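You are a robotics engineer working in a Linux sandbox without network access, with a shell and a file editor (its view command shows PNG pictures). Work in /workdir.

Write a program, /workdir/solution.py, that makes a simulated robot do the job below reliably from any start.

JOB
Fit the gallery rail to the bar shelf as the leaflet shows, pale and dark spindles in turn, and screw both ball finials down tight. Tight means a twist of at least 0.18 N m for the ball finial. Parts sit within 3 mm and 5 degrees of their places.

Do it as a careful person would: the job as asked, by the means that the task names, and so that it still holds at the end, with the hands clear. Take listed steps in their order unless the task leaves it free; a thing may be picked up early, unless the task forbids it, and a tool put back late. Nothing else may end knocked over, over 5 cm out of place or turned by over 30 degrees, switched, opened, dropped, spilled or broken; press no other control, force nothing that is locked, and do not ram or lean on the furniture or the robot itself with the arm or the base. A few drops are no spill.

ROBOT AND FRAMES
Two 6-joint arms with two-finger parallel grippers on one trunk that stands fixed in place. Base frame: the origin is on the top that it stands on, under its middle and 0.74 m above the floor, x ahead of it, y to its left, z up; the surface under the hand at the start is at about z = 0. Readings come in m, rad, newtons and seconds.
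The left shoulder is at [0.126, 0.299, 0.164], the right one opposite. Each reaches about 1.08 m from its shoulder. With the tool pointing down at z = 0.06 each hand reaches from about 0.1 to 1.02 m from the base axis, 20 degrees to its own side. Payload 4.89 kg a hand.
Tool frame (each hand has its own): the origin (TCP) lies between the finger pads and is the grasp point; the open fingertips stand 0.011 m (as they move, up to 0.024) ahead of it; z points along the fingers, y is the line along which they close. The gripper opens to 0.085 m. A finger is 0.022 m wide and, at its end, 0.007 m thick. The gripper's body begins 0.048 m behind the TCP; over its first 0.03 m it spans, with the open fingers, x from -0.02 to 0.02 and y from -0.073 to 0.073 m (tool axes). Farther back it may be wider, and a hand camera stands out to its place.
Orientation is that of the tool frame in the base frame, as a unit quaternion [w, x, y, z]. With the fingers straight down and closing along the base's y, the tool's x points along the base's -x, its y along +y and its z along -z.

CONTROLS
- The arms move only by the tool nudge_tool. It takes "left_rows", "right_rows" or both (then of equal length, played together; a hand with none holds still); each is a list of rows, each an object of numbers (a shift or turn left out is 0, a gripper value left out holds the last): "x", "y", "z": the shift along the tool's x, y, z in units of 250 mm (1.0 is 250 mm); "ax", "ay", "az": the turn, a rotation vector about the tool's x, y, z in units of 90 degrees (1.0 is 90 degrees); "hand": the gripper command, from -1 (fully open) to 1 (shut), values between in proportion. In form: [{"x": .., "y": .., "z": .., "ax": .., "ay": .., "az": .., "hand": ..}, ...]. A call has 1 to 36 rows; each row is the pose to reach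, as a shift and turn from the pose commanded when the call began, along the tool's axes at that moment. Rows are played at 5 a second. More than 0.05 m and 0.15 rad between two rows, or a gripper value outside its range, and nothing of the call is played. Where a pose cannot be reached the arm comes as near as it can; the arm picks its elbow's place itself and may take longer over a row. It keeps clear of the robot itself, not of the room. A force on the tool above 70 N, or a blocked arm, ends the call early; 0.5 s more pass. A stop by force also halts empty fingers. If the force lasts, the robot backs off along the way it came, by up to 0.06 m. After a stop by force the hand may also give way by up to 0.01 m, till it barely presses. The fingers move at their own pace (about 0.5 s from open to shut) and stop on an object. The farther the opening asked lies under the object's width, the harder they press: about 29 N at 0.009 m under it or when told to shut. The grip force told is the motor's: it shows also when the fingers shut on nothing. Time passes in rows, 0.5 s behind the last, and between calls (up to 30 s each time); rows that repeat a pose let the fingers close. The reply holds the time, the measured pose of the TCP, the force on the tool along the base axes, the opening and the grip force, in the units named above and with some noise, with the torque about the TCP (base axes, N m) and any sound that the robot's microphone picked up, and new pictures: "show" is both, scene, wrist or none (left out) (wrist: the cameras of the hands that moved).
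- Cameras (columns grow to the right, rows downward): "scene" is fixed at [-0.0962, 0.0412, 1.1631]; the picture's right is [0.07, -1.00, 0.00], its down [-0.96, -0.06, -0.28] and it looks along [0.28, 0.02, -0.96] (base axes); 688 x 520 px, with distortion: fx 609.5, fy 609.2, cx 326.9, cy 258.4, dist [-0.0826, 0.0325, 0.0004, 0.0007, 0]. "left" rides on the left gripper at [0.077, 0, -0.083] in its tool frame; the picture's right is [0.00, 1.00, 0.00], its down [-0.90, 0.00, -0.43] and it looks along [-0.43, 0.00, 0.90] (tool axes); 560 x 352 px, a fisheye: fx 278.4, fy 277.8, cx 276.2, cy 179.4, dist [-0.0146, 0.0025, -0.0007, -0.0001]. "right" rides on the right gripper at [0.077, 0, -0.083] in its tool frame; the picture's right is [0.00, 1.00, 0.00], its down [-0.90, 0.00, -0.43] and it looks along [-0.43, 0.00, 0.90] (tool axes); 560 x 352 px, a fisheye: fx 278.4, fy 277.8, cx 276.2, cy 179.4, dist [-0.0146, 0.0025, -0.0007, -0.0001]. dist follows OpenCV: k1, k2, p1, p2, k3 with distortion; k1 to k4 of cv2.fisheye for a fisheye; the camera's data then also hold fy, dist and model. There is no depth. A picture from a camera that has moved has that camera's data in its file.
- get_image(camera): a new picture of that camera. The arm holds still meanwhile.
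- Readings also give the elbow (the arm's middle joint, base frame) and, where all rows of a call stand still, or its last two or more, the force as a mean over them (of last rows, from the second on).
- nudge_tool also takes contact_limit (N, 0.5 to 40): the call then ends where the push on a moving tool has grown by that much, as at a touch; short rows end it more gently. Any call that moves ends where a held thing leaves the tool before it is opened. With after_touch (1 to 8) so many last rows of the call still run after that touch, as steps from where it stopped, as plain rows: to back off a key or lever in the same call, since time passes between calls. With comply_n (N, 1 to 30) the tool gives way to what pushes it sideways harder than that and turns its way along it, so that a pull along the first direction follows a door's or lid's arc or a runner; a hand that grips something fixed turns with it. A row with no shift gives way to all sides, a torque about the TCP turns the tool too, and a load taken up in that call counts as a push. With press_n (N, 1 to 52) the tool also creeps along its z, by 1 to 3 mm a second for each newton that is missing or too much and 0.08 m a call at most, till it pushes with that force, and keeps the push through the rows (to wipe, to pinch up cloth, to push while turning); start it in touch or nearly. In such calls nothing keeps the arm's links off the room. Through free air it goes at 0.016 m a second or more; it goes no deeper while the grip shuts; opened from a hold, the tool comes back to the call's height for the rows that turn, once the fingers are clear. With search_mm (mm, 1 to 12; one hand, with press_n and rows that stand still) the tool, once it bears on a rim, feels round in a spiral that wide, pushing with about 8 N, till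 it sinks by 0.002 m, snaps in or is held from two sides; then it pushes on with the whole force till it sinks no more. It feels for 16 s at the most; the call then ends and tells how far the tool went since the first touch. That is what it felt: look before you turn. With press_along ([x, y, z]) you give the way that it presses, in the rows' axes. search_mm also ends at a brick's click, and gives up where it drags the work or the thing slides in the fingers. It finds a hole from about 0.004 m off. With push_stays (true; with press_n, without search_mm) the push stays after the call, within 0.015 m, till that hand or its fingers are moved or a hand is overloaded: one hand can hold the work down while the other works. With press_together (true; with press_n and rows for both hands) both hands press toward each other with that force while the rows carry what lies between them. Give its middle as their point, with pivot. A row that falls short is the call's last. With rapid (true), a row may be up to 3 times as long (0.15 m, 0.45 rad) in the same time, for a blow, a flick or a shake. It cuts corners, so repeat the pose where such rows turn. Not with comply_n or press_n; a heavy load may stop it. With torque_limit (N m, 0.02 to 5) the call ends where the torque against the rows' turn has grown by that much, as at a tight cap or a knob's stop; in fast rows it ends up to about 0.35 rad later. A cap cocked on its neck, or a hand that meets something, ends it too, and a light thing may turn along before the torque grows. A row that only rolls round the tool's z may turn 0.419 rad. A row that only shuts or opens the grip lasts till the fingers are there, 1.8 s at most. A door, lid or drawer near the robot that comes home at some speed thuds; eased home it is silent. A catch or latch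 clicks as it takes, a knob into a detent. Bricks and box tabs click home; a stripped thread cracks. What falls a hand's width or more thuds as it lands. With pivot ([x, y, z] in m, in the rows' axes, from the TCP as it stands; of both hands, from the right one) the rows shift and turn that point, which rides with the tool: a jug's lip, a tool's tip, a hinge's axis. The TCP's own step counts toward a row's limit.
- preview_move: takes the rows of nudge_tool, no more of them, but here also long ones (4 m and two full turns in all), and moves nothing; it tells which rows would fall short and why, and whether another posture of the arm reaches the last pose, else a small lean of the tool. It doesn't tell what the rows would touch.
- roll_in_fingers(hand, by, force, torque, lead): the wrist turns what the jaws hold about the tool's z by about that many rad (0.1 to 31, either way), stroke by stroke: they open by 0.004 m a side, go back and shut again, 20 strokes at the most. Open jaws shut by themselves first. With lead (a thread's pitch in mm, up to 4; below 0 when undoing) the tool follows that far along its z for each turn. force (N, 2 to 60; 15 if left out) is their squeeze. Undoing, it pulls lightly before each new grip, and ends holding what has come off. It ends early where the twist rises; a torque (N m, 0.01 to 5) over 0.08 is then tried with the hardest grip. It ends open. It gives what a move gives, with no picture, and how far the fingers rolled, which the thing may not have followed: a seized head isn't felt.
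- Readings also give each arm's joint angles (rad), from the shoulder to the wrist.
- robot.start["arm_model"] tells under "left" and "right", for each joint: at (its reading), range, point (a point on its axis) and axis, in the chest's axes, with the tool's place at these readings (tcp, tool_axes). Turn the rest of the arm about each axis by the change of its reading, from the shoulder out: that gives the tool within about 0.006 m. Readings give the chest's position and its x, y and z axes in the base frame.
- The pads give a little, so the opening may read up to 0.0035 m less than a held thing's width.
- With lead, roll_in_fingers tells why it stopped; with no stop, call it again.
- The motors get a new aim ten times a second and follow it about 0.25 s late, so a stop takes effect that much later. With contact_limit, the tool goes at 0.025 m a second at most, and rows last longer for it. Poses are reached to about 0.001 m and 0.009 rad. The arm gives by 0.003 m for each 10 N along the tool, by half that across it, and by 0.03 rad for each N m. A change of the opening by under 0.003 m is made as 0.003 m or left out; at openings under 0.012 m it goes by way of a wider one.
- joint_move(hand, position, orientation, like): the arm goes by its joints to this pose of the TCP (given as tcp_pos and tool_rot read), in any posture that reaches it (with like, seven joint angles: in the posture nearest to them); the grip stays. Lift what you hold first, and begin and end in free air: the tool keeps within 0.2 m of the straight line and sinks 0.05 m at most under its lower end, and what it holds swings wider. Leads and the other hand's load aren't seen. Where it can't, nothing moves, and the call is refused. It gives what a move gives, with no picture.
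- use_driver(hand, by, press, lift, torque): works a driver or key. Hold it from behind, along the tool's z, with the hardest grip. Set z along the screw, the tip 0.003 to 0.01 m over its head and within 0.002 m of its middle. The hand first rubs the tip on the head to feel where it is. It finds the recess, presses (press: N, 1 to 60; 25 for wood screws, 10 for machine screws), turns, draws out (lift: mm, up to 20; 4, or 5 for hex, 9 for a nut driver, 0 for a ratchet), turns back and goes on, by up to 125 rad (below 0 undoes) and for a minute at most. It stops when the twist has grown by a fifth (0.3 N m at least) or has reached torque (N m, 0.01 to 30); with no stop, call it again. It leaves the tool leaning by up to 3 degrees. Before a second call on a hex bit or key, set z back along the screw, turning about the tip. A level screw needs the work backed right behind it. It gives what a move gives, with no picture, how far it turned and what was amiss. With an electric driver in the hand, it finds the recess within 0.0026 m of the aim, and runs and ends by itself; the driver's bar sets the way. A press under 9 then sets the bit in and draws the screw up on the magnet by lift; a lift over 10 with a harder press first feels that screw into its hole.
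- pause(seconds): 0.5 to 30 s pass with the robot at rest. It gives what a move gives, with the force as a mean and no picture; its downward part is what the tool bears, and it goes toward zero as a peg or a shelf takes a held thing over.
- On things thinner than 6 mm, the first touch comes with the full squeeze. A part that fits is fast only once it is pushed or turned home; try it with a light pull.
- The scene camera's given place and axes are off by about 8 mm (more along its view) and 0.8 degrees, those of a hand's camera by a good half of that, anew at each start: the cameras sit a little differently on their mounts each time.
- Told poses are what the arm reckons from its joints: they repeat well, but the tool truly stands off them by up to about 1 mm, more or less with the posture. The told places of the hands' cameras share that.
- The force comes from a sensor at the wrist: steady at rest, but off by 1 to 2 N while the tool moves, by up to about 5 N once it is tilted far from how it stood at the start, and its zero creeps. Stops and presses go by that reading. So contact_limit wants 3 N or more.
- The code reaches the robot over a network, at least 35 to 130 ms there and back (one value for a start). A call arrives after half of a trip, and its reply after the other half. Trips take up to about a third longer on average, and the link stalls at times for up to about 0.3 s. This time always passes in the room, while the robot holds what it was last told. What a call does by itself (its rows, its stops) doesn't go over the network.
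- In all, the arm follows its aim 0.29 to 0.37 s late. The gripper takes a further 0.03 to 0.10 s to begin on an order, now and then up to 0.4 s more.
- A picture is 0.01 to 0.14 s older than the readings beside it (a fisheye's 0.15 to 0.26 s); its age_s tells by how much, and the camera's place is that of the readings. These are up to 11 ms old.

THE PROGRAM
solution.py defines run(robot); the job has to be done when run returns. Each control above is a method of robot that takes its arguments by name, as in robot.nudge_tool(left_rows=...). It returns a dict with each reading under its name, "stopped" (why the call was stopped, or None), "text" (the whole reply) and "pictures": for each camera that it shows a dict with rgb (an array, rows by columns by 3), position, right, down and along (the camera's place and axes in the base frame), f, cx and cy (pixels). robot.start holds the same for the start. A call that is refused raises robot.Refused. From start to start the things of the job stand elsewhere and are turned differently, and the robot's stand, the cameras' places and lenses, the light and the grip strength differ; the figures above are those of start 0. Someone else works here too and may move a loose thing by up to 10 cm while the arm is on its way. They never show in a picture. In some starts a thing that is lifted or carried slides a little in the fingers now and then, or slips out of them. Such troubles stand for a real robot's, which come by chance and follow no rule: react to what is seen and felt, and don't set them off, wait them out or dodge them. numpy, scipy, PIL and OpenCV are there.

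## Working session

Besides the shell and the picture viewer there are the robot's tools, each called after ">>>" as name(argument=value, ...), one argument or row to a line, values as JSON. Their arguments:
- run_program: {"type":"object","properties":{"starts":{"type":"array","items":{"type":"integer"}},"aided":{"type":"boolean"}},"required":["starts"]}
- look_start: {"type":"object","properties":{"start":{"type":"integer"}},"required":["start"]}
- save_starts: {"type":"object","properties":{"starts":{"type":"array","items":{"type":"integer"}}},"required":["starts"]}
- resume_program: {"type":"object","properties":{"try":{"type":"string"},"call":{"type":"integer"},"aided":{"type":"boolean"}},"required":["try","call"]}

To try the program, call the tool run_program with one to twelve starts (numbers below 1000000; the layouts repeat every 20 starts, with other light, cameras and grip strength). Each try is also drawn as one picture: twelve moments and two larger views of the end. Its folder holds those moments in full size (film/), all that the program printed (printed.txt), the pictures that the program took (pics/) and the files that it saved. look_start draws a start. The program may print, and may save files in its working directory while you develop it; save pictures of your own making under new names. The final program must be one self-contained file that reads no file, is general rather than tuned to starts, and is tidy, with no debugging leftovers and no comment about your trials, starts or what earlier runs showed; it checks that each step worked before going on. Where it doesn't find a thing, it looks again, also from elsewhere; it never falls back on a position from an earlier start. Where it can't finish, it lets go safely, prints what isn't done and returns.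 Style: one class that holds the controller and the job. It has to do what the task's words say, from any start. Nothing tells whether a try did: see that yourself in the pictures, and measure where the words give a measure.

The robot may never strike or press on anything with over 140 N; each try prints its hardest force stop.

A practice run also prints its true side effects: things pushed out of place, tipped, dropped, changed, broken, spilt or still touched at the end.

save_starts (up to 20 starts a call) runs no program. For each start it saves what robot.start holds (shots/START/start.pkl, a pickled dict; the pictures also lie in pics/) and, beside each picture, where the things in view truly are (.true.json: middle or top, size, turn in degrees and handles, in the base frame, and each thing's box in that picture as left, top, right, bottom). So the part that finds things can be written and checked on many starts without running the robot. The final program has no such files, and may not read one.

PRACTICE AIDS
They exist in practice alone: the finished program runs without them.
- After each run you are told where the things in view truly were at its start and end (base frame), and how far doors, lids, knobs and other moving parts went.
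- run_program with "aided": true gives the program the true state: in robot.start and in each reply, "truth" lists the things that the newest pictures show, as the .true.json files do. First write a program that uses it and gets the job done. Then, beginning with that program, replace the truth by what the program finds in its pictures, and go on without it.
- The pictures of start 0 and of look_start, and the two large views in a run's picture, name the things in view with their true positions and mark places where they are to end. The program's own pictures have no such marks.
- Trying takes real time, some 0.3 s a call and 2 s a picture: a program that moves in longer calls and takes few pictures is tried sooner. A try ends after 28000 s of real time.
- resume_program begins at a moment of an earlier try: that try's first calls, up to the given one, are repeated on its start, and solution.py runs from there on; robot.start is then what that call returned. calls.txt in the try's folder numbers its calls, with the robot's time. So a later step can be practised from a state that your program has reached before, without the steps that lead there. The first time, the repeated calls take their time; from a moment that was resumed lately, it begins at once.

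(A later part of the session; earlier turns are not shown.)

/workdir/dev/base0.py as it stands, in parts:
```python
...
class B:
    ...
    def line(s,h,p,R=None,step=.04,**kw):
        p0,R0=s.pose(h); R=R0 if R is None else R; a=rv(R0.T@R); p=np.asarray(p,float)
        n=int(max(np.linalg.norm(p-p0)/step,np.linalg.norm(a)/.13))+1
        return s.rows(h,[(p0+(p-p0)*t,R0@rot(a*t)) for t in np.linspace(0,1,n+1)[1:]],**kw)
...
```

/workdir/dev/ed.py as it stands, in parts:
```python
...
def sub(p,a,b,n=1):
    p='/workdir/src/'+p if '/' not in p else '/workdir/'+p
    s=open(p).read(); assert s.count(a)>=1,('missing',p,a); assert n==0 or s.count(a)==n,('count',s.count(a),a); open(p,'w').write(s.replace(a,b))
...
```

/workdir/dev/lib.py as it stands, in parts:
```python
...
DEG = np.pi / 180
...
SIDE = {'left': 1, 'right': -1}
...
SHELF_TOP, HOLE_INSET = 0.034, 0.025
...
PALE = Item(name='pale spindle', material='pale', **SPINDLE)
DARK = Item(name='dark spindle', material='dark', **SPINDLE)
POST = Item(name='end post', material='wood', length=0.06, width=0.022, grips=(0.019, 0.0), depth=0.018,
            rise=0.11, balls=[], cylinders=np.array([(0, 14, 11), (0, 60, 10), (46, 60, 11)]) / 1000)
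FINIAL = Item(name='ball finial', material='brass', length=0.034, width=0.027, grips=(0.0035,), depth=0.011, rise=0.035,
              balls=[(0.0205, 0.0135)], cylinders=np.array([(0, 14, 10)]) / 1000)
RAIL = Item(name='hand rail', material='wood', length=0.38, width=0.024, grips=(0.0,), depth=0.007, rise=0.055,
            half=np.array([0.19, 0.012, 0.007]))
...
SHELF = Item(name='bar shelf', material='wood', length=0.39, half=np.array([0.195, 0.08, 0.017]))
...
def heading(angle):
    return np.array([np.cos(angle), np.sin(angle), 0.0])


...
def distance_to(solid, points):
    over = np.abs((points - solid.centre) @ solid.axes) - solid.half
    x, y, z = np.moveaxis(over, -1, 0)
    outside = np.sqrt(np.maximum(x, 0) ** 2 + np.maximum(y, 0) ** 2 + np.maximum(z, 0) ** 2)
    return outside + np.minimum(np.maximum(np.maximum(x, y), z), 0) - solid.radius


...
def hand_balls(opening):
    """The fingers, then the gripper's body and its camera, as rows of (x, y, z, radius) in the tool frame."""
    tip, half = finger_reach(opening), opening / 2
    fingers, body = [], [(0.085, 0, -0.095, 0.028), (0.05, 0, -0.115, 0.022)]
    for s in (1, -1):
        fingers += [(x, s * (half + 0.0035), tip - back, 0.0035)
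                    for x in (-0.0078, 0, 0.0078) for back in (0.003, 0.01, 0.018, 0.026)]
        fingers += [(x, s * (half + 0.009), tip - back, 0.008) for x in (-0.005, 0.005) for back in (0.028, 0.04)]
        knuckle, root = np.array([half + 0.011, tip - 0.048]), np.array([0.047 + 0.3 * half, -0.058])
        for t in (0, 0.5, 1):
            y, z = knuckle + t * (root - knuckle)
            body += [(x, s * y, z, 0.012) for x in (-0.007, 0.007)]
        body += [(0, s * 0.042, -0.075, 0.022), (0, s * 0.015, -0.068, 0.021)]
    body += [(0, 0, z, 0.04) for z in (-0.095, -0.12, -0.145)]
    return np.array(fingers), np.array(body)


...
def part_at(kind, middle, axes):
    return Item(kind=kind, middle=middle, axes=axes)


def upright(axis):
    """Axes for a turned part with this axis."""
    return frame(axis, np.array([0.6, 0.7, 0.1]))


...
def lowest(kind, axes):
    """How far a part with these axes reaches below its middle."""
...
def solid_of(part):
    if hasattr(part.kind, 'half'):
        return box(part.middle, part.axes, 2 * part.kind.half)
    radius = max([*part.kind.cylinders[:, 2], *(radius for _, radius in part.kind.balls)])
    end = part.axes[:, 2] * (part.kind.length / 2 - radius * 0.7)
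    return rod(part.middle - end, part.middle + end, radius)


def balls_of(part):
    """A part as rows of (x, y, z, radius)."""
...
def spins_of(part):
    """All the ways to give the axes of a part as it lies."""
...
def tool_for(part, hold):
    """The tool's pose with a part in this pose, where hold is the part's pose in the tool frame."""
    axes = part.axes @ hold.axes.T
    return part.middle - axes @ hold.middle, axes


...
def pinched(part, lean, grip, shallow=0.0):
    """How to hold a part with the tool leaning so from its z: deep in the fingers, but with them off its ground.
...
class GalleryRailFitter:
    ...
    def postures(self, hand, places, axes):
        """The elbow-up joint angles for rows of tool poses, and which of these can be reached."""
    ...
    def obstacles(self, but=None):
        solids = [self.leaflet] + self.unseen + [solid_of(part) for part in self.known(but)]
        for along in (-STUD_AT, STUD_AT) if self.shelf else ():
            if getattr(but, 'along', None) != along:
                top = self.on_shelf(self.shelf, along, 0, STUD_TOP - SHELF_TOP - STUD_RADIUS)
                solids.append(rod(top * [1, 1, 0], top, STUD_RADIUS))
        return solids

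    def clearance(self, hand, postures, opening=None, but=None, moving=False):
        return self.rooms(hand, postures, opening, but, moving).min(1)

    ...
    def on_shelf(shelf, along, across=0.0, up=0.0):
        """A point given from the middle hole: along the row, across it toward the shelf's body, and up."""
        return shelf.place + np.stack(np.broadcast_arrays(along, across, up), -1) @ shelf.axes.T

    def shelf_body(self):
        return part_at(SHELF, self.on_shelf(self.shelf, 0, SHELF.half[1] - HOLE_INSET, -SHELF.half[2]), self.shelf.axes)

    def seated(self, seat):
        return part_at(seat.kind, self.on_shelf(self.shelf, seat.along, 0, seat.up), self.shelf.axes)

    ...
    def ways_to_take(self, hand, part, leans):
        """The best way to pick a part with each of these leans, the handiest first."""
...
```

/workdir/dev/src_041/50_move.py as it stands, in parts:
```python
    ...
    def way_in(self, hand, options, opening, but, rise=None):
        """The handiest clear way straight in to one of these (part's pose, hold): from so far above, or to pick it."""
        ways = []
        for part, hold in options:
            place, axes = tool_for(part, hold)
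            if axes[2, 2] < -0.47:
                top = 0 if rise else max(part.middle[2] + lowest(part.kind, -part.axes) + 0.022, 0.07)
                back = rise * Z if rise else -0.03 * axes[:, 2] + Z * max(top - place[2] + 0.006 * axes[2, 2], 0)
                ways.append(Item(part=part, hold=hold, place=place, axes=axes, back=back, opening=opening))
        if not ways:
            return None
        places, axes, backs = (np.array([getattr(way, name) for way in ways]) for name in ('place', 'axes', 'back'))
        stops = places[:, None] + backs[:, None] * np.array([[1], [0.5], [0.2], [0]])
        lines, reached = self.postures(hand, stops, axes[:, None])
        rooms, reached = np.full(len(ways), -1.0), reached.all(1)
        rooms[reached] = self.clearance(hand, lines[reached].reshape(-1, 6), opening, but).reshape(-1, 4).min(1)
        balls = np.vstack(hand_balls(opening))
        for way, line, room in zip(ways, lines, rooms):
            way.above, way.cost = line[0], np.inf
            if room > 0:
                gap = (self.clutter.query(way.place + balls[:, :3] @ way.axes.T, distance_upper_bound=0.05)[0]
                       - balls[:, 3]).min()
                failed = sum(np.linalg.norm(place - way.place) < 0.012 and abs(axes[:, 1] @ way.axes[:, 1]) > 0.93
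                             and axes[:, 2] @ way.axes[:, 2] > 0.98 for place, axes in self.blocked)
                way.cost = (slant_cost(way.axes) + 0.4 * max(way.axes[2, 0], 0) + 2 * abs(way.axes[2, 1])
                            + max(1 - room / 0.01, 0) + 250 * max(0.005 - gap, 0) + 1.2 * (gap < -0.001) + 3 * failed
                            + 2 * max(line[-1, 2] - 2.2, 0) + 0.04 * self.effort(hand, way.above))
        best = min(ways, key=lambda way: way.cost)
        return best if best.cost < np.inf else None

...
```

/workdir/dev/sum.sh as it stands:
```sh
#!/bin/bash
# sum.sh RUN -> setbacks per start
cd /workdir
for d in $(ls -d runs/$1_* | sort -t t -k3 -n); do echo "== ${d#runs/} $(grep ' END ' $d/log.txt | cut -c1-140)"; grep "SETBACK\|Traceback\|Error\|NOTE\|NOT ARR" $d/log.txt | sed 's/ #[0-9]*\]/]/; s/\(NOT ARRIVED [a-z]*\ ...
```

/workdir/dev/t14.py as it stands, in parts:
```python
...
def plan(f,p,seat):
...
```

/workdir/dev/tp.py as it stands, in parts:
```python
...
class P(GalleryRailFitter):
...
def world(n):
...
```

```bash
cd /workdir/dev && python - <<'E'
from ed import *
sub('10_geom.py','''        body += [(0, s * 0.042, -0.075, 0.022)''','''        body += [(x, s * (half + 0.0255), tip - 0.051, 0.007) for x in (-0.008, 0.008)]
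        body += [(0, s * 0.042, -0.075, 0.022)''')
E
cat ../src/[0-8]*.py > lib.py; cat > t23.py <<'E'
from t14 import *
rng=np.random.default_rng(int(sys.argv[1]))
for n in map(int,sys.argv[2:]):
    f=world(n); f.hand='right'; all_=sorted(f.loose,key=lambda p:-abs(p.middle[1]))
    for k in range(3):
        first=rng.choice([0,1,2,4,5]); last=3 if first<4 else 6; kind=f.seats[first].kind; res=[]
        for step in (last,first):
            for i,s in enumerate(f.seats): s.filled=i<step
            f.loose=[]
            for K in (PALE,DARK,POST,RAIL,FINIAL):
                f.loose+=[p for p in all_ if p.kind is K][:max(sum(s.kind is K and not s.filled for s in f.seats)-(K is kind),0)]
            while step==last:
                al,ac=rng.uniform(-.15,.15),rng.uniform(-.1,.06); c=f.on_shelf(f.shelf,al,ac); ax=upright(heading(rng.uniform(0,6.28))-.04*Z)
                d=distance_to(solid_of(f.shelf_body()),c*[1,1,0]+.01*Z); m=np.append(c[:2],lowest(kind,ax)+(SHELF_TOP if d<0 else 0)); B=balls_of(part_at(kind,m,ax))
                S=f.obstacles()+f.mast+list(f.bases.values()); S=[s for s in S if d>=0 or np.abs(s.half-SHELF.half).max()>1e-6]
                if min((distance_to(s,B[:,:3])-B[:,3]).min() for s in S)>0: break
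            p=part_at(kind,m.copy(),ax); f.loose.append(p); r=plan(f,p,f.seats[step]); res.append('%dp %s'%(r.count('push'),r.split('; ')[-1][:10]))
        print(n,first,'%d %d'%(al*1000,ac*1000),'later:',res[0],'| now:',res[1],flush=True)
E
(timeout 560 python t23.py 1 0 1 2 3 4 5 > /tmp/a.txt 2>&1 &  timeout 560 python t23.py 2 8 9 12 16 18 19 > /tmp/b.txt 2>&1; wait); grep -h "later\|Error" /tmp/a.txt /tmp/b.txt
```

```text
0 2 135 -76 later: 0p take l 1.6 | now: 0p take l 1.6
0 2 76 -13 later: 0p take l 2.1 | now: 0p take l 2.1
0 2 -29 -67 later: 0p take r 1.5 | now: 0p take r 1.5
1 4 144 53 later: 0p take l 1.8 | now: 0p take l 1.8
1 1 -66 -74 later: 0p take r 1.0 | now: 0p take r 1.0
1 2 83 -1 later: 0p take r 2.4 | now: 0p take l 2.1
2 2 42 36 later: 0p take l 1.4 | now: 0p take l 1.4
2 0 -71 34 later: 0p take r 1.1 | now: 0p take l 2.5
2 4 -65 -65 later: 0p take r 1.7 | now: 0p take r 1.7
3 2 91 54 later: 0p take r 1.6 | now: 0p take r 1.6
3 0 -142 7 later: 0p take r 1.6 | now: 0p take r 1.6
3 2 98 41 later: 0p take l 1.3 | now: 0p take l 1.3
4 1 -131 32 later: 0p take r 1.6 | now: 0p take r 1.6
4 1 -37 -49 later: 1p take r 0.9 | now: 0p take r 1.7
4 4 -31 -99 later: 0p take r 1.3 | now: 0p take r 1.3
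5 0 -23 -83 later: 0p take r 1.1 | now: 0p take r 1.1
5 4 148 -61 later: 0p take l 2.4 | now: 0p take l 2.4
5 1 -128 -58 later: 0p take r 1.3 | now: 0p take r 1.3
8 5 -133 -56 later: 0p take r 0.5 | now: 0p take r 0.5
8 1 18 -75 later: 0p STUCK | now: 0p take l 1.8
8 4 -23 1 later: 0p take r 1.6 | now: 0p take r 1.6
9 4 -118 -67 later: 0p take r 0.7 | now: 0p take r 0.7
9 2 104 3 later: 1p take l 0.9 | now: 1p take l 0.9
9 4 -48 -16 later: 0p take r 1.4 | now: 0p take r 1.4
12 1 -138 12 later: 0p take r 1.2 | now: 0p take r 1.2
12 0 119 33 later: 0p take l 1.3 | now: 0p take l 2.3
12 4 -91 -72 later: 0p take r 1.2 | now: 0p take r 1.2
16 5 31 -81 later: 1p take r 1.2 | now: 1p take r 1.2
16 5 1 54 later: 0p take l 2.0 | now: 0p take l 1.0
16 5 -61 48 later: 0p take r 1.9 | now: 0p take l 1.5
18 0 -61 -98 later: 0p take r 1.6 | now: 0p take r 1.6
18 0 -116 -90 later: 0p take r 0.1 | now: 0p take r 0.1
18 1 -54 -92 later: 0p take r 1.7 | now: 0p take r 1.7
19 2 122 53 later: 0p take r 1.5 | now: 0p take r 1.5
19 4 120 38 later: 0p take l 1.8 | now: 0p take l 1.8
19 1 -134 56 later: 0p take r 1.5 | now: 0p take r 1.5
```

```bash
cd /workdir/dev && cat t19.py | head -40; (timeout 560 python t19.py 0 1 2 3 4 5 6 7 8 9 > /tmp/a.txt 2>&1 &  timeout 560 python t19.py 10 11 12 13 14 15 16 17 18 19 > /tmp/b.txt 2>&1; wait); grep -hE "^[0-9]+ [0-9]+ [0-9]+s|Error" /tmp/a.txt /tmp/b.txt | cut -c1-200
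```

```text
# every travel of the logged runs' start-up, and routes between logged postures, old vs new
from tp import *
import lib,lib_old,glob,re
for n in (0,):
    w=world(n); f=lib.GalleryRailFitter(R0(w.robot.start)); q=np.array([2.6,-17.3,89.2,71.9,90,2.6])*DEG
    f.idle['left']=f.arm_solids('left',q); print(len(f.route('right',q,PARKED)),f.rooms('right',q,moving=True))
    f.idle['left']=f.arm_solids('left',PARKED); eyes,P=f.viewpoints('left',np.array([.21,.05,.034]),[np.array([.24,.05,.42])],[X,-X]); print(P/DEG,[len(f.route('left',q,p)) for p in P])
# whole kinematic job: looks, picks, carries
def kin(n):
    f=world(n); f.hand='right'; bad=[]; t0=time.time(); tot=[0]
    def travel(hand,q,settle=0,opening=None):
        if q is not PARKED and np.abs(f.joints(OTHER[hand])-PARKED).max()>.1: travel(OTHER[hand],PARKED)
        if q is not PARKED: f.hand=hand
        if opening is not None: f.opening[hand]=max(opening,f.opening[hand])
        r=f.route(hand,f.joints(hand),q)
        if r is None: bad.append((seat.kind.name,hand,f.load[hand] is not None,np.round(f.rooms(hand,[f.joints(hand),q],moving=True)*1000).tolist())); return False
        if opening is not None: f.opening[hand]=opening
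        tot[0]+=len(r); f.state[hand+'_joint angles']=np.insert(q,2,0); return True
    f.travel=travel
    def shoot(h):
        c=f.chain(h,f.joints(h)); return Item(eye=c.place+c.axes@f.mount[h][0])
    f.shoot=shoot
    def put(h,p,a): f.state[h+'_joint angles']=np.insert(f.postures(h,p,a)[0],2,0)
    for seat in f.seats:
        for it in range(4):
            part=min([p for p in f.loose if p.kind is seat.kind],key=lambda p:(p is not f.set_aside,-round(p.axes[2,2],1),np.linalg.norm(p.middle-f.seated(seat).middle)))
            m=f.next_move(SIDE,part,seat); h=m.hand; f.look_round(h,part.middle,.22 if part.kind is RAIL else .15,3,part)
            travel(h,m.take.above,2,m.take.opening); f.loose.remove(part); f.load[h]=m.take.hold; f.opening[h]=part.kind.width
            put(h,m.take.place+Z*max(0.07-part.middle[2]+lowest(part.kind,part.axes),0.035),m.take.axes)
            w=f.way_to(h,f.load[h],[m.goal],m.seat); travel(h,w.above); f.load[h]=None; f.opening[h]+=.01
            put(h,w.place+Z*(.05 if m.seat else .07),w.axes)
            if m.seat: break
            g=m.goal
            if g.kind is RAIL_ON_EDGE: g=resting(RAIL,g.middle,1)[0]
            f.loose.append(g); f.set_aside=g
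        seat.filled=True
        f.look(h,f.on_shelf(f.shelf,seat.along,0,.03),f.on_shelf(f.shelf,seat.along/2,.1,.2),[X,-X])
    print(n,tot[0],'%.0fs'%(time.time()-t0),bad,flush=True)
for n in sys.argv[1:]: kin(int(n))
0 4106 16s []
1 3513 10s []
2 3599 10s []
3 3688 11s []
AttributeError: 'NoneType' object has no attribute 'hand'
10 3548 9s []
11 3494 13s []
12 3903 17s []
13 3744 13s []
14 3476 10s []
15 3436 10s []
16 3868 14s []
17 3899 16s []
18 3633 11s []
19 3922 16s []
```

```bash
cd /workdir/dev && cat > t24.py <<'E'
from tp import *
import lib
f=world(4); f.hand='right'; seat=f.seats[0]; print(f.seated(seat).middle)
part=min([p for p in f.loose if p.kind is seat.kind],key=lambda p:np.linalg.norm(p.middle-f.seated(seat).middle))
for hand in SIDE:
  for lean in (-45,-35,-25,-12,0,12,25,35):
    hold=pinched(part,lean*DEG,PALE.grips[0]); out=[]
    for k,sp in enumerate(spins_of(f.seated(seat))):
        p,a=tool_for(sp,hold); q,ok=f.postures(hand,p+np.outer([.04,.02,.008,0],Z),np.array([a]*4))
        if ok.all():
            r=[f.clearance(hand,q,o,seat).min()*1000 for o in (.0245,.0205)]
            if r[1]>-3: out.append('%d:%.1f/%.1f'%(k*15,*r))
    print(hand,lean,*out)
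  print([(round(np.arctan2(w.hold.axes[0,2],-w.hold.axes[2,2])/DEG),round(w.cost,1)) for w in f.ways_to_take(hand,part,(0,12,25,35,45))])
E
python t24.py
```

```text
[ 0.0982 -0.0305  0.066 ]
left -45
left -35
left -25 180:-1.9/-1.9
left -12 165:-3.8/-2.9 195:-2.3/-1.8
left 0
left 12 15:-2.3/-1.8
left 25 0:-1.9/-1.9
left 35
[(-25, np.float64(1.3)), (-35, np.float64(1.3)), (-45, np.float64(1.3)), (35, np.float64(1.5)), (45, np.float64(1.6)), (25, np.float64(2.0))]
right -45
right -35
right -25 180:-1.9/-1.9
right -12 165:-3.8/-2.9 195:-2.3/-1.8
right 0
right 12 15:-2.3/-1.8
right 25 0:-1.9/-1.9
right 35
[(-12, np.float64(0.2)), (0, np.float64(0.3)), (-25, np.float64(0.4)), (-35, np.float64(0.6)), (25, np.float64(0.6)), (12, np.float64(0.6)), (-45, np.float64(0.8)), (35, np.float64(0.8)), (45, np.float64(1.1))]
```

```bash
cd /workdir/dev && cat > t24.py <<'E'
from tp import *
f=world(4); f.hand='right'; seat=f.seats[0]; hand='right'
part=min([p for p in f.loose if p.kind is seat.kind],key=lambda p:np.linalg.norm(p.middle-f.seated(seat).middle))
studs=f.obstacles(seat)[-2:]
for lean in (-70,-55,-45,-35,-25,-12,0,12,25,35,45,55):
    hold=pinched(part,lean*DEG,PALE.grips[0]); out=[]
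    for k,sp in enumerate(spins_of(f.seated(seat))):
        p,a=tool_for(sp,hold); P=p+np.outer([.04,.02,.008,0],Z); q,ok=f.postures(hand,P,np.array([a]*4))
        if ok.all():
            r=[]
            for o in (.0245,.0205):
                B=np.vstack(hand_balls(o)); pts=P[:,None]+B[:,:3]@a.T
                r+=[min((distance_to(s,pts)-B[:,3]).min() for s in S)*1000 for S in (studs,f.mast)]
            if r[2]>-1 and r[3]>9: out.append('%d: s%.0f/%.0f m%.0f/%.0f (%.0f);'%(k*15,r[0],r[2],r[1],r[3],f.clearance(hand,q,.0205,seat).min()*1000))
    print(lean,*out)
for n in range(20):
    f=world(n); print(n,np.round(f.seated(f.seats[0]).middle[:2]*1000),end=' ')
E
python t24.py; grep -c "meet the robot" ../runs/0{23_start4,25_start24,34_start504,38_start604}/allcalls.txt
```

```text
-70
-55
-45
-35
-25 180: s2/3 m10/10 (-2);
-12 165: s-1/0 m10/10 (-3); 195: s5/5 m10/10 (-2);
0 195: s-1/-1 m10/10 (-4);
12 15: s5/5 m10/10 (-2); 180: s-1/0 m10/10 (-5);
25 0: s2/3 m10/10 (-2);
35
45
55
0 [188. -69.] 1 [163. -90.] 2 [123. -76.] 3 [147. -39.] 4 [ 98. -30.] 5 [127. -28.] 6 [ 163. -141.] 7 [230. -26.] 8 [133. -66.] 9 [153. -33.] 10 [115. -38.] 11 [136. -33.] 12 [155. -84.] 13 [169. -83.] 14 [129. -22.] 15 [162. -94.] 16 [128. -51.] 17 [171. -79.] 18 [169. -84.] 19 [130. -91.] ../runs/023_start4/allcalls.txt:0
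../runs/025_start24/allcalls.txt:0
../runs/034_start504/allcalls.txt:0
../runs/038_start604/allcalls.txt:0
```

```bash
cd /workdir/dev && python - <<'E'
from ed import *
sub('50_move.py','''            if room > 0:
                gap''','''            # A seat in a narrow place may leave no way but one that cuts into the margins.
            if room > (-0.003 if but in self.seats else 0):
                gap''')
sub('50_move.py','''+ 2 * max(line[-1, 2] - 2.2, 0) + 0.04''','''+ (room <= 0) + 2 * max(line[-1, 2] - 2.2, 0) + 0.04''')
E
cd .. && dev/mk.sh job.py; cd dev; (timeout 560 python t19.py 0 1 2 3 4 5 6 7 8 9 > /tmp/a.txt 2>&1 &  timeout 560 python t19.py 10 11 12 13 14 15 16 17 18 19 > /tmp/b.txt 2>&1; wait); grep -hE "^[0-9]+ [0-9]+ [0-9]+s|Error" /tmp/a.txt /tmp/b.txt | cut -c1-200 | tr '\n' ';'
```

```text
0 4106 16s [];1 3513 10s [];2 3599 10s [];3 3688 12s [];4 3991 10s [];5 4304 18s [];6 3902 18s [];7 4112 12s [];8 3298 12s [];9 3309 9s [];10 3548 9s [];11 3494 13s [];12 3903 18s [];13 3744 13s [];14 3476 11s [];15 3436 11s [];16 3868 15s [];17 3899 17s [];18 3633 12s [];19 3922 16s [];
```

>>> run_program(
  starts=[704,604],
  aided=true,
)

```text
start 704: the program ran to its end; ended at 3090 s after 1336 calls; force stops 0; side effects: none; picture: runs/042_start704/film.png
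truly, at the start (base frame, m): bar shelf middle [0.168, 0.087, 0.06], turned -97.0 degrees; pale spindle middle [0.195, 0.342, 0.053], turned -88.0 degrees; end post middle [0.29, -0.29, 0.03], turned -153.0 degrees; end post middle [0.256, -0.19, 0.039], turned 26.0 degrees; hand rail middle [0.325, 0.378, 0.012], turned -88.0 degrees; ball finial middle [0.176, -0.211, 0.022], turned -95.0 degrees; ball finial middle [0.129, -0.237, 0.013], turned 161.0 degrees; gallery rail leaflet middle [0.505, -0.295, 0.133], turned -90.0 degrees; yellow duster middle [0.306, -0.41, 0.023], its own corners [[0.299, -0.472, 0.001], [0.39, -0.487, 0.001], [0.306, -0.361, 0.044], [0.216, -0.341, 0.001]], 22% lying open
truly, at the end (base frame, m): bar shelf middle [0.168, 0.088, 0.06], turned -97.0 degrees; pale spindle middle [0.129, 0.219, 0.066], turned -41.0 degrees; dark spindle middle [0.114, 0.095, 0.066], turned -56.0 degrees; pale spindle middle [0.108, 0.053, 0.066], turned -60.0 degrees; dark spindle middle [0.306, 0.407, 0.009], turned -165.0 degrees; pale spindle middle [0.097, -0.031, 0.066], turned -60.0 degrees; dark spindle middle [0.103, 0.011, 0.066], turned -168.0 degrees; pale spindle middle [0.118, 0.136, 0.066], turned 146.0 degrees; end post middle [0.29, -0.29, 0.03], turned -153.0 degrees; end post middle [0.256, -0.19, 0.039], turned 26.0 degrees; hand rail middle [0.325, 0.378, 0.012], turned -88.0 degrees; ball finial middle [0.176, -0.211, 0.022], turned -95.0 degrees; ball finial middle [0.129, -0.237, 0.013], turned 161.0 degrees
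Setback with the pale spindle: the part slipped from the fingers.
Setback with the pale spindle: the right arm was stopped on its way: stopped in row 5 (right hand): the held thing left the tool; the commanded pose is now the measured one.
Setback with the dark spindle: the spindle has slid to the tips of the fingers.
Setback with the dark spindle: the spindle has slid to the tips of the fingers.
Setback with the dark spindle: the dark spindle was not where it had been.
Setback with the dark spindle: the dark spindle was not where it had been.
Setback with the dark spindle: the dark spindle was not where it had been.
Setback with the dark spindle: the dark spindle was not where it had been.
Setback with the dark spindle: the dark spindle was not where it had been.
Setback with the dark spindle: the dark spindle was not where it had been.
Setback with the dark spindle: the dark spindle was not where it had been.
Setback with the dark spindle: the dark spindle was not where it had been.
Setback with the dark spindle: the dark spindle was not where it had been.
Setback with the dark spindle: the dark spindle was not where it had been.
Setback with the dark spindle: the dark spindle was not where it had been.
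Setback with the dark spindle: the dark spindle was not where it had been.
Setback with the dark spindle: the dark spindle was not where it had been.
Setback with the dark spindle: the dark spindle was not where it had been.
Setback with the dark spindle: the dark spindle was not where it had been.
Setback with the dark spindle: the dark spindle was not where it had been.
Setback with the dark spindle: the dark spindle was not where it had been.
Setback with the dark spindle: the dark spindle was not where it had been.
Setback with the dark spindle: the dark spindle was not where it had been.
Setback with the dark spindle: the dark spindle was not where it had been.
Stopped: the dark spindle was not where it had been. Not done: dark spindle, end post, end post, hand rail, ball finial, ball finial.

start 604: the program ran to its end; ended at 1808 s after 514 calls; force stops 0; side effects: none; picture: runs/042_start604/film.png
truly, at the start (base frame, m): bar shelf middle [0.168, 0.087, 0.06], turned -97.0 degrees; pale spindle middle [0.189, 0.492, 0.053], turned -88.0 degrees; dark spindle middle [0.249, 0.494, 0.053], turned -88.0 degrees; pale spindle middle [0.191, 0.442, 0.053], turned -88.0 degrees; dark spindle middle [0.251, 0.444, 0.053], turned -88.0 degrees; pale spindle middle [0.193, 0.392, 0.053], turned -88.0 degrees; dark spindle middle [0.253, 0.394, 0.053], turned -88.0 degrees; pale spindle middle [0.195, 0.342, 0.053], turned -88.0 degrees; end post middle [0.29, -0.29, 0.03], turned -153.0 degrees; end post middle [0.256, -0.19, 0.039], turned 26.0 degrees; hand rail middle [0.325, 0.378, 0.012], turned -88.0 degrees; ball finial middle [0.176, -0.211, 0.022], turned -95.0 degrees; ball finial middle [0.129, -0.237, 0.013], turned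 161.0 degrees; gallery rail leaflet middle [0.505, -0.295, 0.133], turned -90.0 degrees; rail rest middle [0.369, 0.383, 0.007], turned -88.0 degrees; spindle block middle [0.222, 0.418, 0.011], turned -88.0 degrees
truly, at the end (base frame, m): bar shelf middle [0.158, 0.078, 0.06], turned -106.0 degrees; pale spindle middle [0.141, 0.214, 0.066], turned -143.0 degrees; dark spindle middle [0.129, 0.174, 0.066], turned 48.0 degrees; pale spindle middle [0.117, 0.133, 0.066], turned -29.0 degrees; dark spindle middle [0.105, 0.093, 0.066], turned 38.0 degrees; pale spindle middle [0.094, 0.052, 0.066], turned -37.0 degrees; dark spindle middle [0.082, 0.012, 0.066], turned -6.0 degrees; end post middle [0.153, 0.254, 0.064], turned 63.0 degrees; end post middle [0.059, -0.068, 0.064], turned 86.0 degrees; hand rail middle [0.106, 0.093, 0.101], turned 74.0 degrees; ball finial middle [0.059, -0.068, 0.125], turned 72.0 degrees; ball finial middle [0.152, 0.254, 0.125], turned -133.0 degrees
A ball finial is down and tight at 0.27 N m.
A ball finial is down and tight at 0.27 N m.
```

```bash
cd /workdir; grep -c leant runs/042*/allcalls.txt; dev/sum.sh 042 130; grep "shelf 0\|shelf 1" runs/042_start604/log.txt | cut -c1-70 | awk '{printf "%s | ", $0}'; echo; sed -n '54,72p' runs/042_start604/allcalls.txt | cut -c1-190
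```

```text
runs/042_start604/allcalls.txt:0
runs/042_start704/allcalls.txt:0
== 042_start604 [514 1808 #139] END [('h', 2, True), ('b', 3, True), ('b', 4, True)]
== 042_start704 [1336 3090 #544] END [('p', 2, True), ('p', 2, True), ('p', 4, True), ('d', 4, True), ('d', 21, False), ('e', 0, False), ('e', 0, False), ('
  65 SETBACK the part slipped from the fingers 
  144 SETBACK the right arm was stopped on its way: stopped in row 5 (right hand): the held thing left the tool; the commanded pose  
  336 SETBACK the spindle has slid to the tips of the fingers x2
  441 SETBACK the dark spindle was not where it had been x20
[64 212 #23] shelf 0.95 [-0.4 -0.3  0. ] -0.03 | [74 230 #24] shelf 0.96 [0.  0.2 0. ] 0.04 | [89 280 #29] shelf 0.97 [ 0.2 -0.4  0. ] 0.06 | [101 300 #30] shelf 0.99 [0.  0.3 0. ] -0.02 | [116 344 #35] shelf 0.86 [-0.1 -0.1  0. ] 0.0 | [128 365 #36] shelf 0.97 [-0.1  0.1  0. ] -0.01 | [143 408 #41] shelf 0.88 [-0.1  0.2  0. ] 0.01 | [153 426 #42] shelf 0.98 [0.3 0.1 0. ] 0.03 | [167 465 #47] shelf 0.98 [-0.1 -0.4  0. ] -0.08 | [180 486 #48] shelf 0.99 [0.2 0.1 0. ] 0.05 | [195 528 #53] shelf 0.97 [-0.   0.1  0. ] -0.15 | [209 553 #54] shelf 0.97 [0.2 0.6 0. ] 0.16 | [224 605 #59] shelf 0.91 [-0.3 -0.4  0. ] -0.23 | [239 635 #60] shelf 0.98 [0.1 0.5 0. ] 0.16 | [261 696 #68] shelf 0.99 [0.6 2.  0. ] 0.07 | [270 722 #69] shelf 0.95 [-1.1 -2.2  0. ] 0.07 | [298 803 #80] shelf 0.98 [ 0.3 -0.1 -0. ] -0.13 | [306 827 #81] shelf 0.98 [0.3 0.2 0. ] 0.04 | [350 934 #96] shelf 0.99 [ 0.5 -0.1  0. ] -0.13 | [360 981 #100] shelf 0.97 [-7.7  1.4  0. ] -2.91 | [372 1040 #104] shelf 0.99 [-0.7  0.2  0. ] -4.65 | [384 1082 #108] shelf 0.75 [ 0.1 -2.5  0. ] -1.42 | [396 1108 #111] shelf 0.73 [0.3 0.2 0. ] 0.04 | [427 1196 #120] shelf 0.73 [ 0.4 -0.2  0. ] -0.02 | [433 1210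 #121] shelf 0.79 [-0.2  0.3  0. ] 0.02 | [435 1218 #122] shelf 0.77 [-0.2 -0.1  0. ] 0.02 | [445 1456 #123] shelf 0.77 [0.1 0.1 0. ] 0.0 | [493 1594 #136] shelf 0.79 [-1.1 -0.4 -0. ] -0.06 | [500 1612 #137] shelf 0.77 [ 1.7 -0.7  0. ] -0.06 | [502 1615 #138] shelf 0.75 [-0.6 -0.4  0. ] -0.12 | [512 1800 #139] shelf 0.77 [-0.   0.9  0. ] 0.24 | 
54 184.1 nudge_tool right 36 {} [224.5 330.2 123.9] [0.8 0.5 1.1] [-1.  7.  0.] 0.0851 [ 65.1  54.3  39.9  74.5  82.2 137.2] None ['head pan, tilt: [0.199, 1.098]']
55 186.2 nudge_tool right 7 {} [220.6 320.  117.1] [0.7 1.2 0.2] [-11.   7.   7.] 0.0851 [ 64.   58.9  32.5  64.1  79.1 147.4] None ['head pan, tilt: [0.199, 1.098]']
56 186.2 get_image right 0 {} [220.6 320.  117.1] [0.7 1.2 0.2] [-11.   7.   7.] 0.0851 [ 64.   58.9  32.5  64.1  79.1 147.4] None []
57 194.5 nudge_tool right 36 {} [239.3 288.5 152.9] [ 1.  -1.2 -0.4] [11. 13.  5.] 0.0324 [ 69.2  31.5  83.  126.5 102.   40.3] None ['head pan, tilt: [0.199, 1.098]']
58 199.0 nudge_tool right 19 {} [194.6 327.  137.3] [ 0.4 -1.   0.6] [5. 0. 4.] 0.0324 [ 66.5  31.4  91.  145.7  80.5 -21.4] None ['head pan, tilt: [0.199, 1.098]']
59 199.0 get_image right 0 {} [194.6 327.  137.3] [ 0.4 -1.   0.6] [5. 0. 4.] 0.0324 [ 66.5  31.4  91.  145.7  80.5 -21.4] None []
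60 202.2 nudge_tool right 12 {'contact_limit': 5} [193.7 339.8  78.9] [-0.3  0.5  0.6] [-15.  -6.  -3.] 0.0324 [ 67.   37.3  91.  151.8  80.7 -20.9] None ['head pan, tilt: [0.199, 1.098]']
61 203.3 nudge_tool right 1 {} [193.7 339.8  78.9] [-0.3  0.2  0.6] [-9. -6. -3.] 0.0144 [ 67.   37.3  91.  151.8  80.7 -20.9] None ['head pan, tilt: [0.199, 1.098]']
62 205.1 nudge_tool right 5 {} [193.7 339.9 138. ] [-0.2 -0.7 -0.3] [ 6. -6.  0.] 0.0144 [ 67.   32.8  88.5 144.7  80.7 -20.9] None ['head pan, tilt: [0.199, 1.098]']
63 212.0 nudge_tool right 31 {} [ 98.5 -30.6 131.8] [1.2 0.6 0.7] [-5.  8.  4.] 0.0144 [  51.4   -4.8  126.9  105.8   70.9 -131.3] None ['head pan, tilt: [0.199, 1.098]']
64 212.0 get_image right 0 {} [ 98.5 -30.6 131.8] [1.2 0.6 0.7] [-5.  8.  4.] 0.0144 [  51.4   -4.8  126.9  105.8   70.9 -131.3] None []
65 213.4 nudge_tool right 3 {} [110.7 -32.1 123.9] [-0.5  0.   0.4] [ -1. -11.   3.] 0.0144 [  49.9   -3.7  127.1  106.6   71.4 -132.8] None ['head pan, tilt: [0.199, 1.098]']
66 216.8 nudge_tool right 15 {'contact_limit': 3} [110.8 -31.9 101.9] [0.1 0.3 1.5] [-1. -9.  3.] 0.0144 [  49.9   -1.5  129.   110.7   71.4 -132.9] stopped in row 14 (right hand): the force
67 218.1 nudge_tool right 3 {} [ 98.8 -31.  104.9] [ 0.5 -0.7  0.9] [ 7. -3. -3.] 0.0144 [  51.3   -2.3  129.3  110.8   71.  -131.4] None ['head pan, tilt: [0.199, 1.098]']
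68 219.2 nudge_tool right 2 {} [ 98.7 -30.  104.6] [ 0.7 -0.8  0.6] [ 9.  3. -3.] 0.0144 [  51.4   -2.1  129.2  110.8   70.9 -131.3] None ['head pan, tilt: [0.199, 1.098]']
69 221.1 nudge_tool right 6 {} [ 98.5 -29.9  99.6] [-0.4  0.1  0.6] [ -2. -17.   5.] 0.0144 [  51.4   -1.6  129.6  111.8   70.9 -131.3] None ['head pan, tilt: [0.199, 1.098]']
70 223.7 nudge_tool right 10 {'contact_limit': 5} [ 98.8 -30.1  92. ] [-0.3 -0.4  1.3] [ -5. -13.   3.] 0.0144 [  51.4   -0.7  130.2  113.2   71.  -131.3] stopped in row 10 (right hand): the
71 224.8 nudge_tool right 1 {} [ 98.7 -30.3  91.9] [-0.1 -0.3  1.3] [  4. -11.   2.] 0.0245 [  51.2   -0.8  130.4  113.4   70.7 -131.6] None ['head pan, tilt: [0.199, 1.098]']
72 226.5 nudge_tool right 5 {} [ 98.6 -30.5 142.2] [ 0.9  0.3 -0.4] [-4.  9.  4.] 0.0245 [  51.2   -5.9  126.1  104.1   70.8 -131.6] None ['head pan, tilt: [0.199, 1.098]']
```

```bash
cd /workdir; ls; ls runs | tail -20; cat dev/mk.sh; wc -l src/*.py; diff -r dev/src_041 src | head -120
```

```text
dev
pics
runs
shots
solution.py
src
start0
v
038_start604
038_start609
038_start612
038_start614
038_start617
039_start17
039_start617
040_start700
041_start701
041_start702
041_start703
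041_start704
041_start705
041_start706
041_start707
041_start708
041_start709
041_start710
042_start604
042_start704
#!/bin/bash
# mk.sh experiment.py -> solution.py (dev build);  lib.py = importable copy
cd /workdir; cat src/[0-8]*.py > dev/lib.py; cat dev/lib.py dev/dbg.py $(for f in "$@"; do echo dev/$f; done) > solution.py
   108 src/00_head.py
    92 src/10_geom.py
    82 src/12_fit.py
   323 src/14_parts.py
   406 src/20_class.py
   156 src/30_shelf.py
   150 src/40_find.py
   302 src/50_move.py
   341 src/60_fit.py
  1960 total
diff -r dev/src_041/10_geom.py src/10_geom.py
64a65
>         body += [(x, s * (half + 0.0255), tip - 0.051, 0.007) for x in (-0.008, 0.008)]
diff -r dev/src_041/50_move.py src/50_move.py
23c23,24
<             if room > 0:
---
>             # A seat in a narrow place may leave no way but one that cuts into the margins.
>             if room > (-0.003 if but in self.seats else 0):
30c31
<                             + 2 * max(line[-1, 2] - 2.2, 0) + 0.04 * self.effort(hand, way.above))
---
>                             + (room <= 0) + 2 * max(line[-1, 2] - 2.2, 0) + 0.04 * self.effort(hand, way.above))
```

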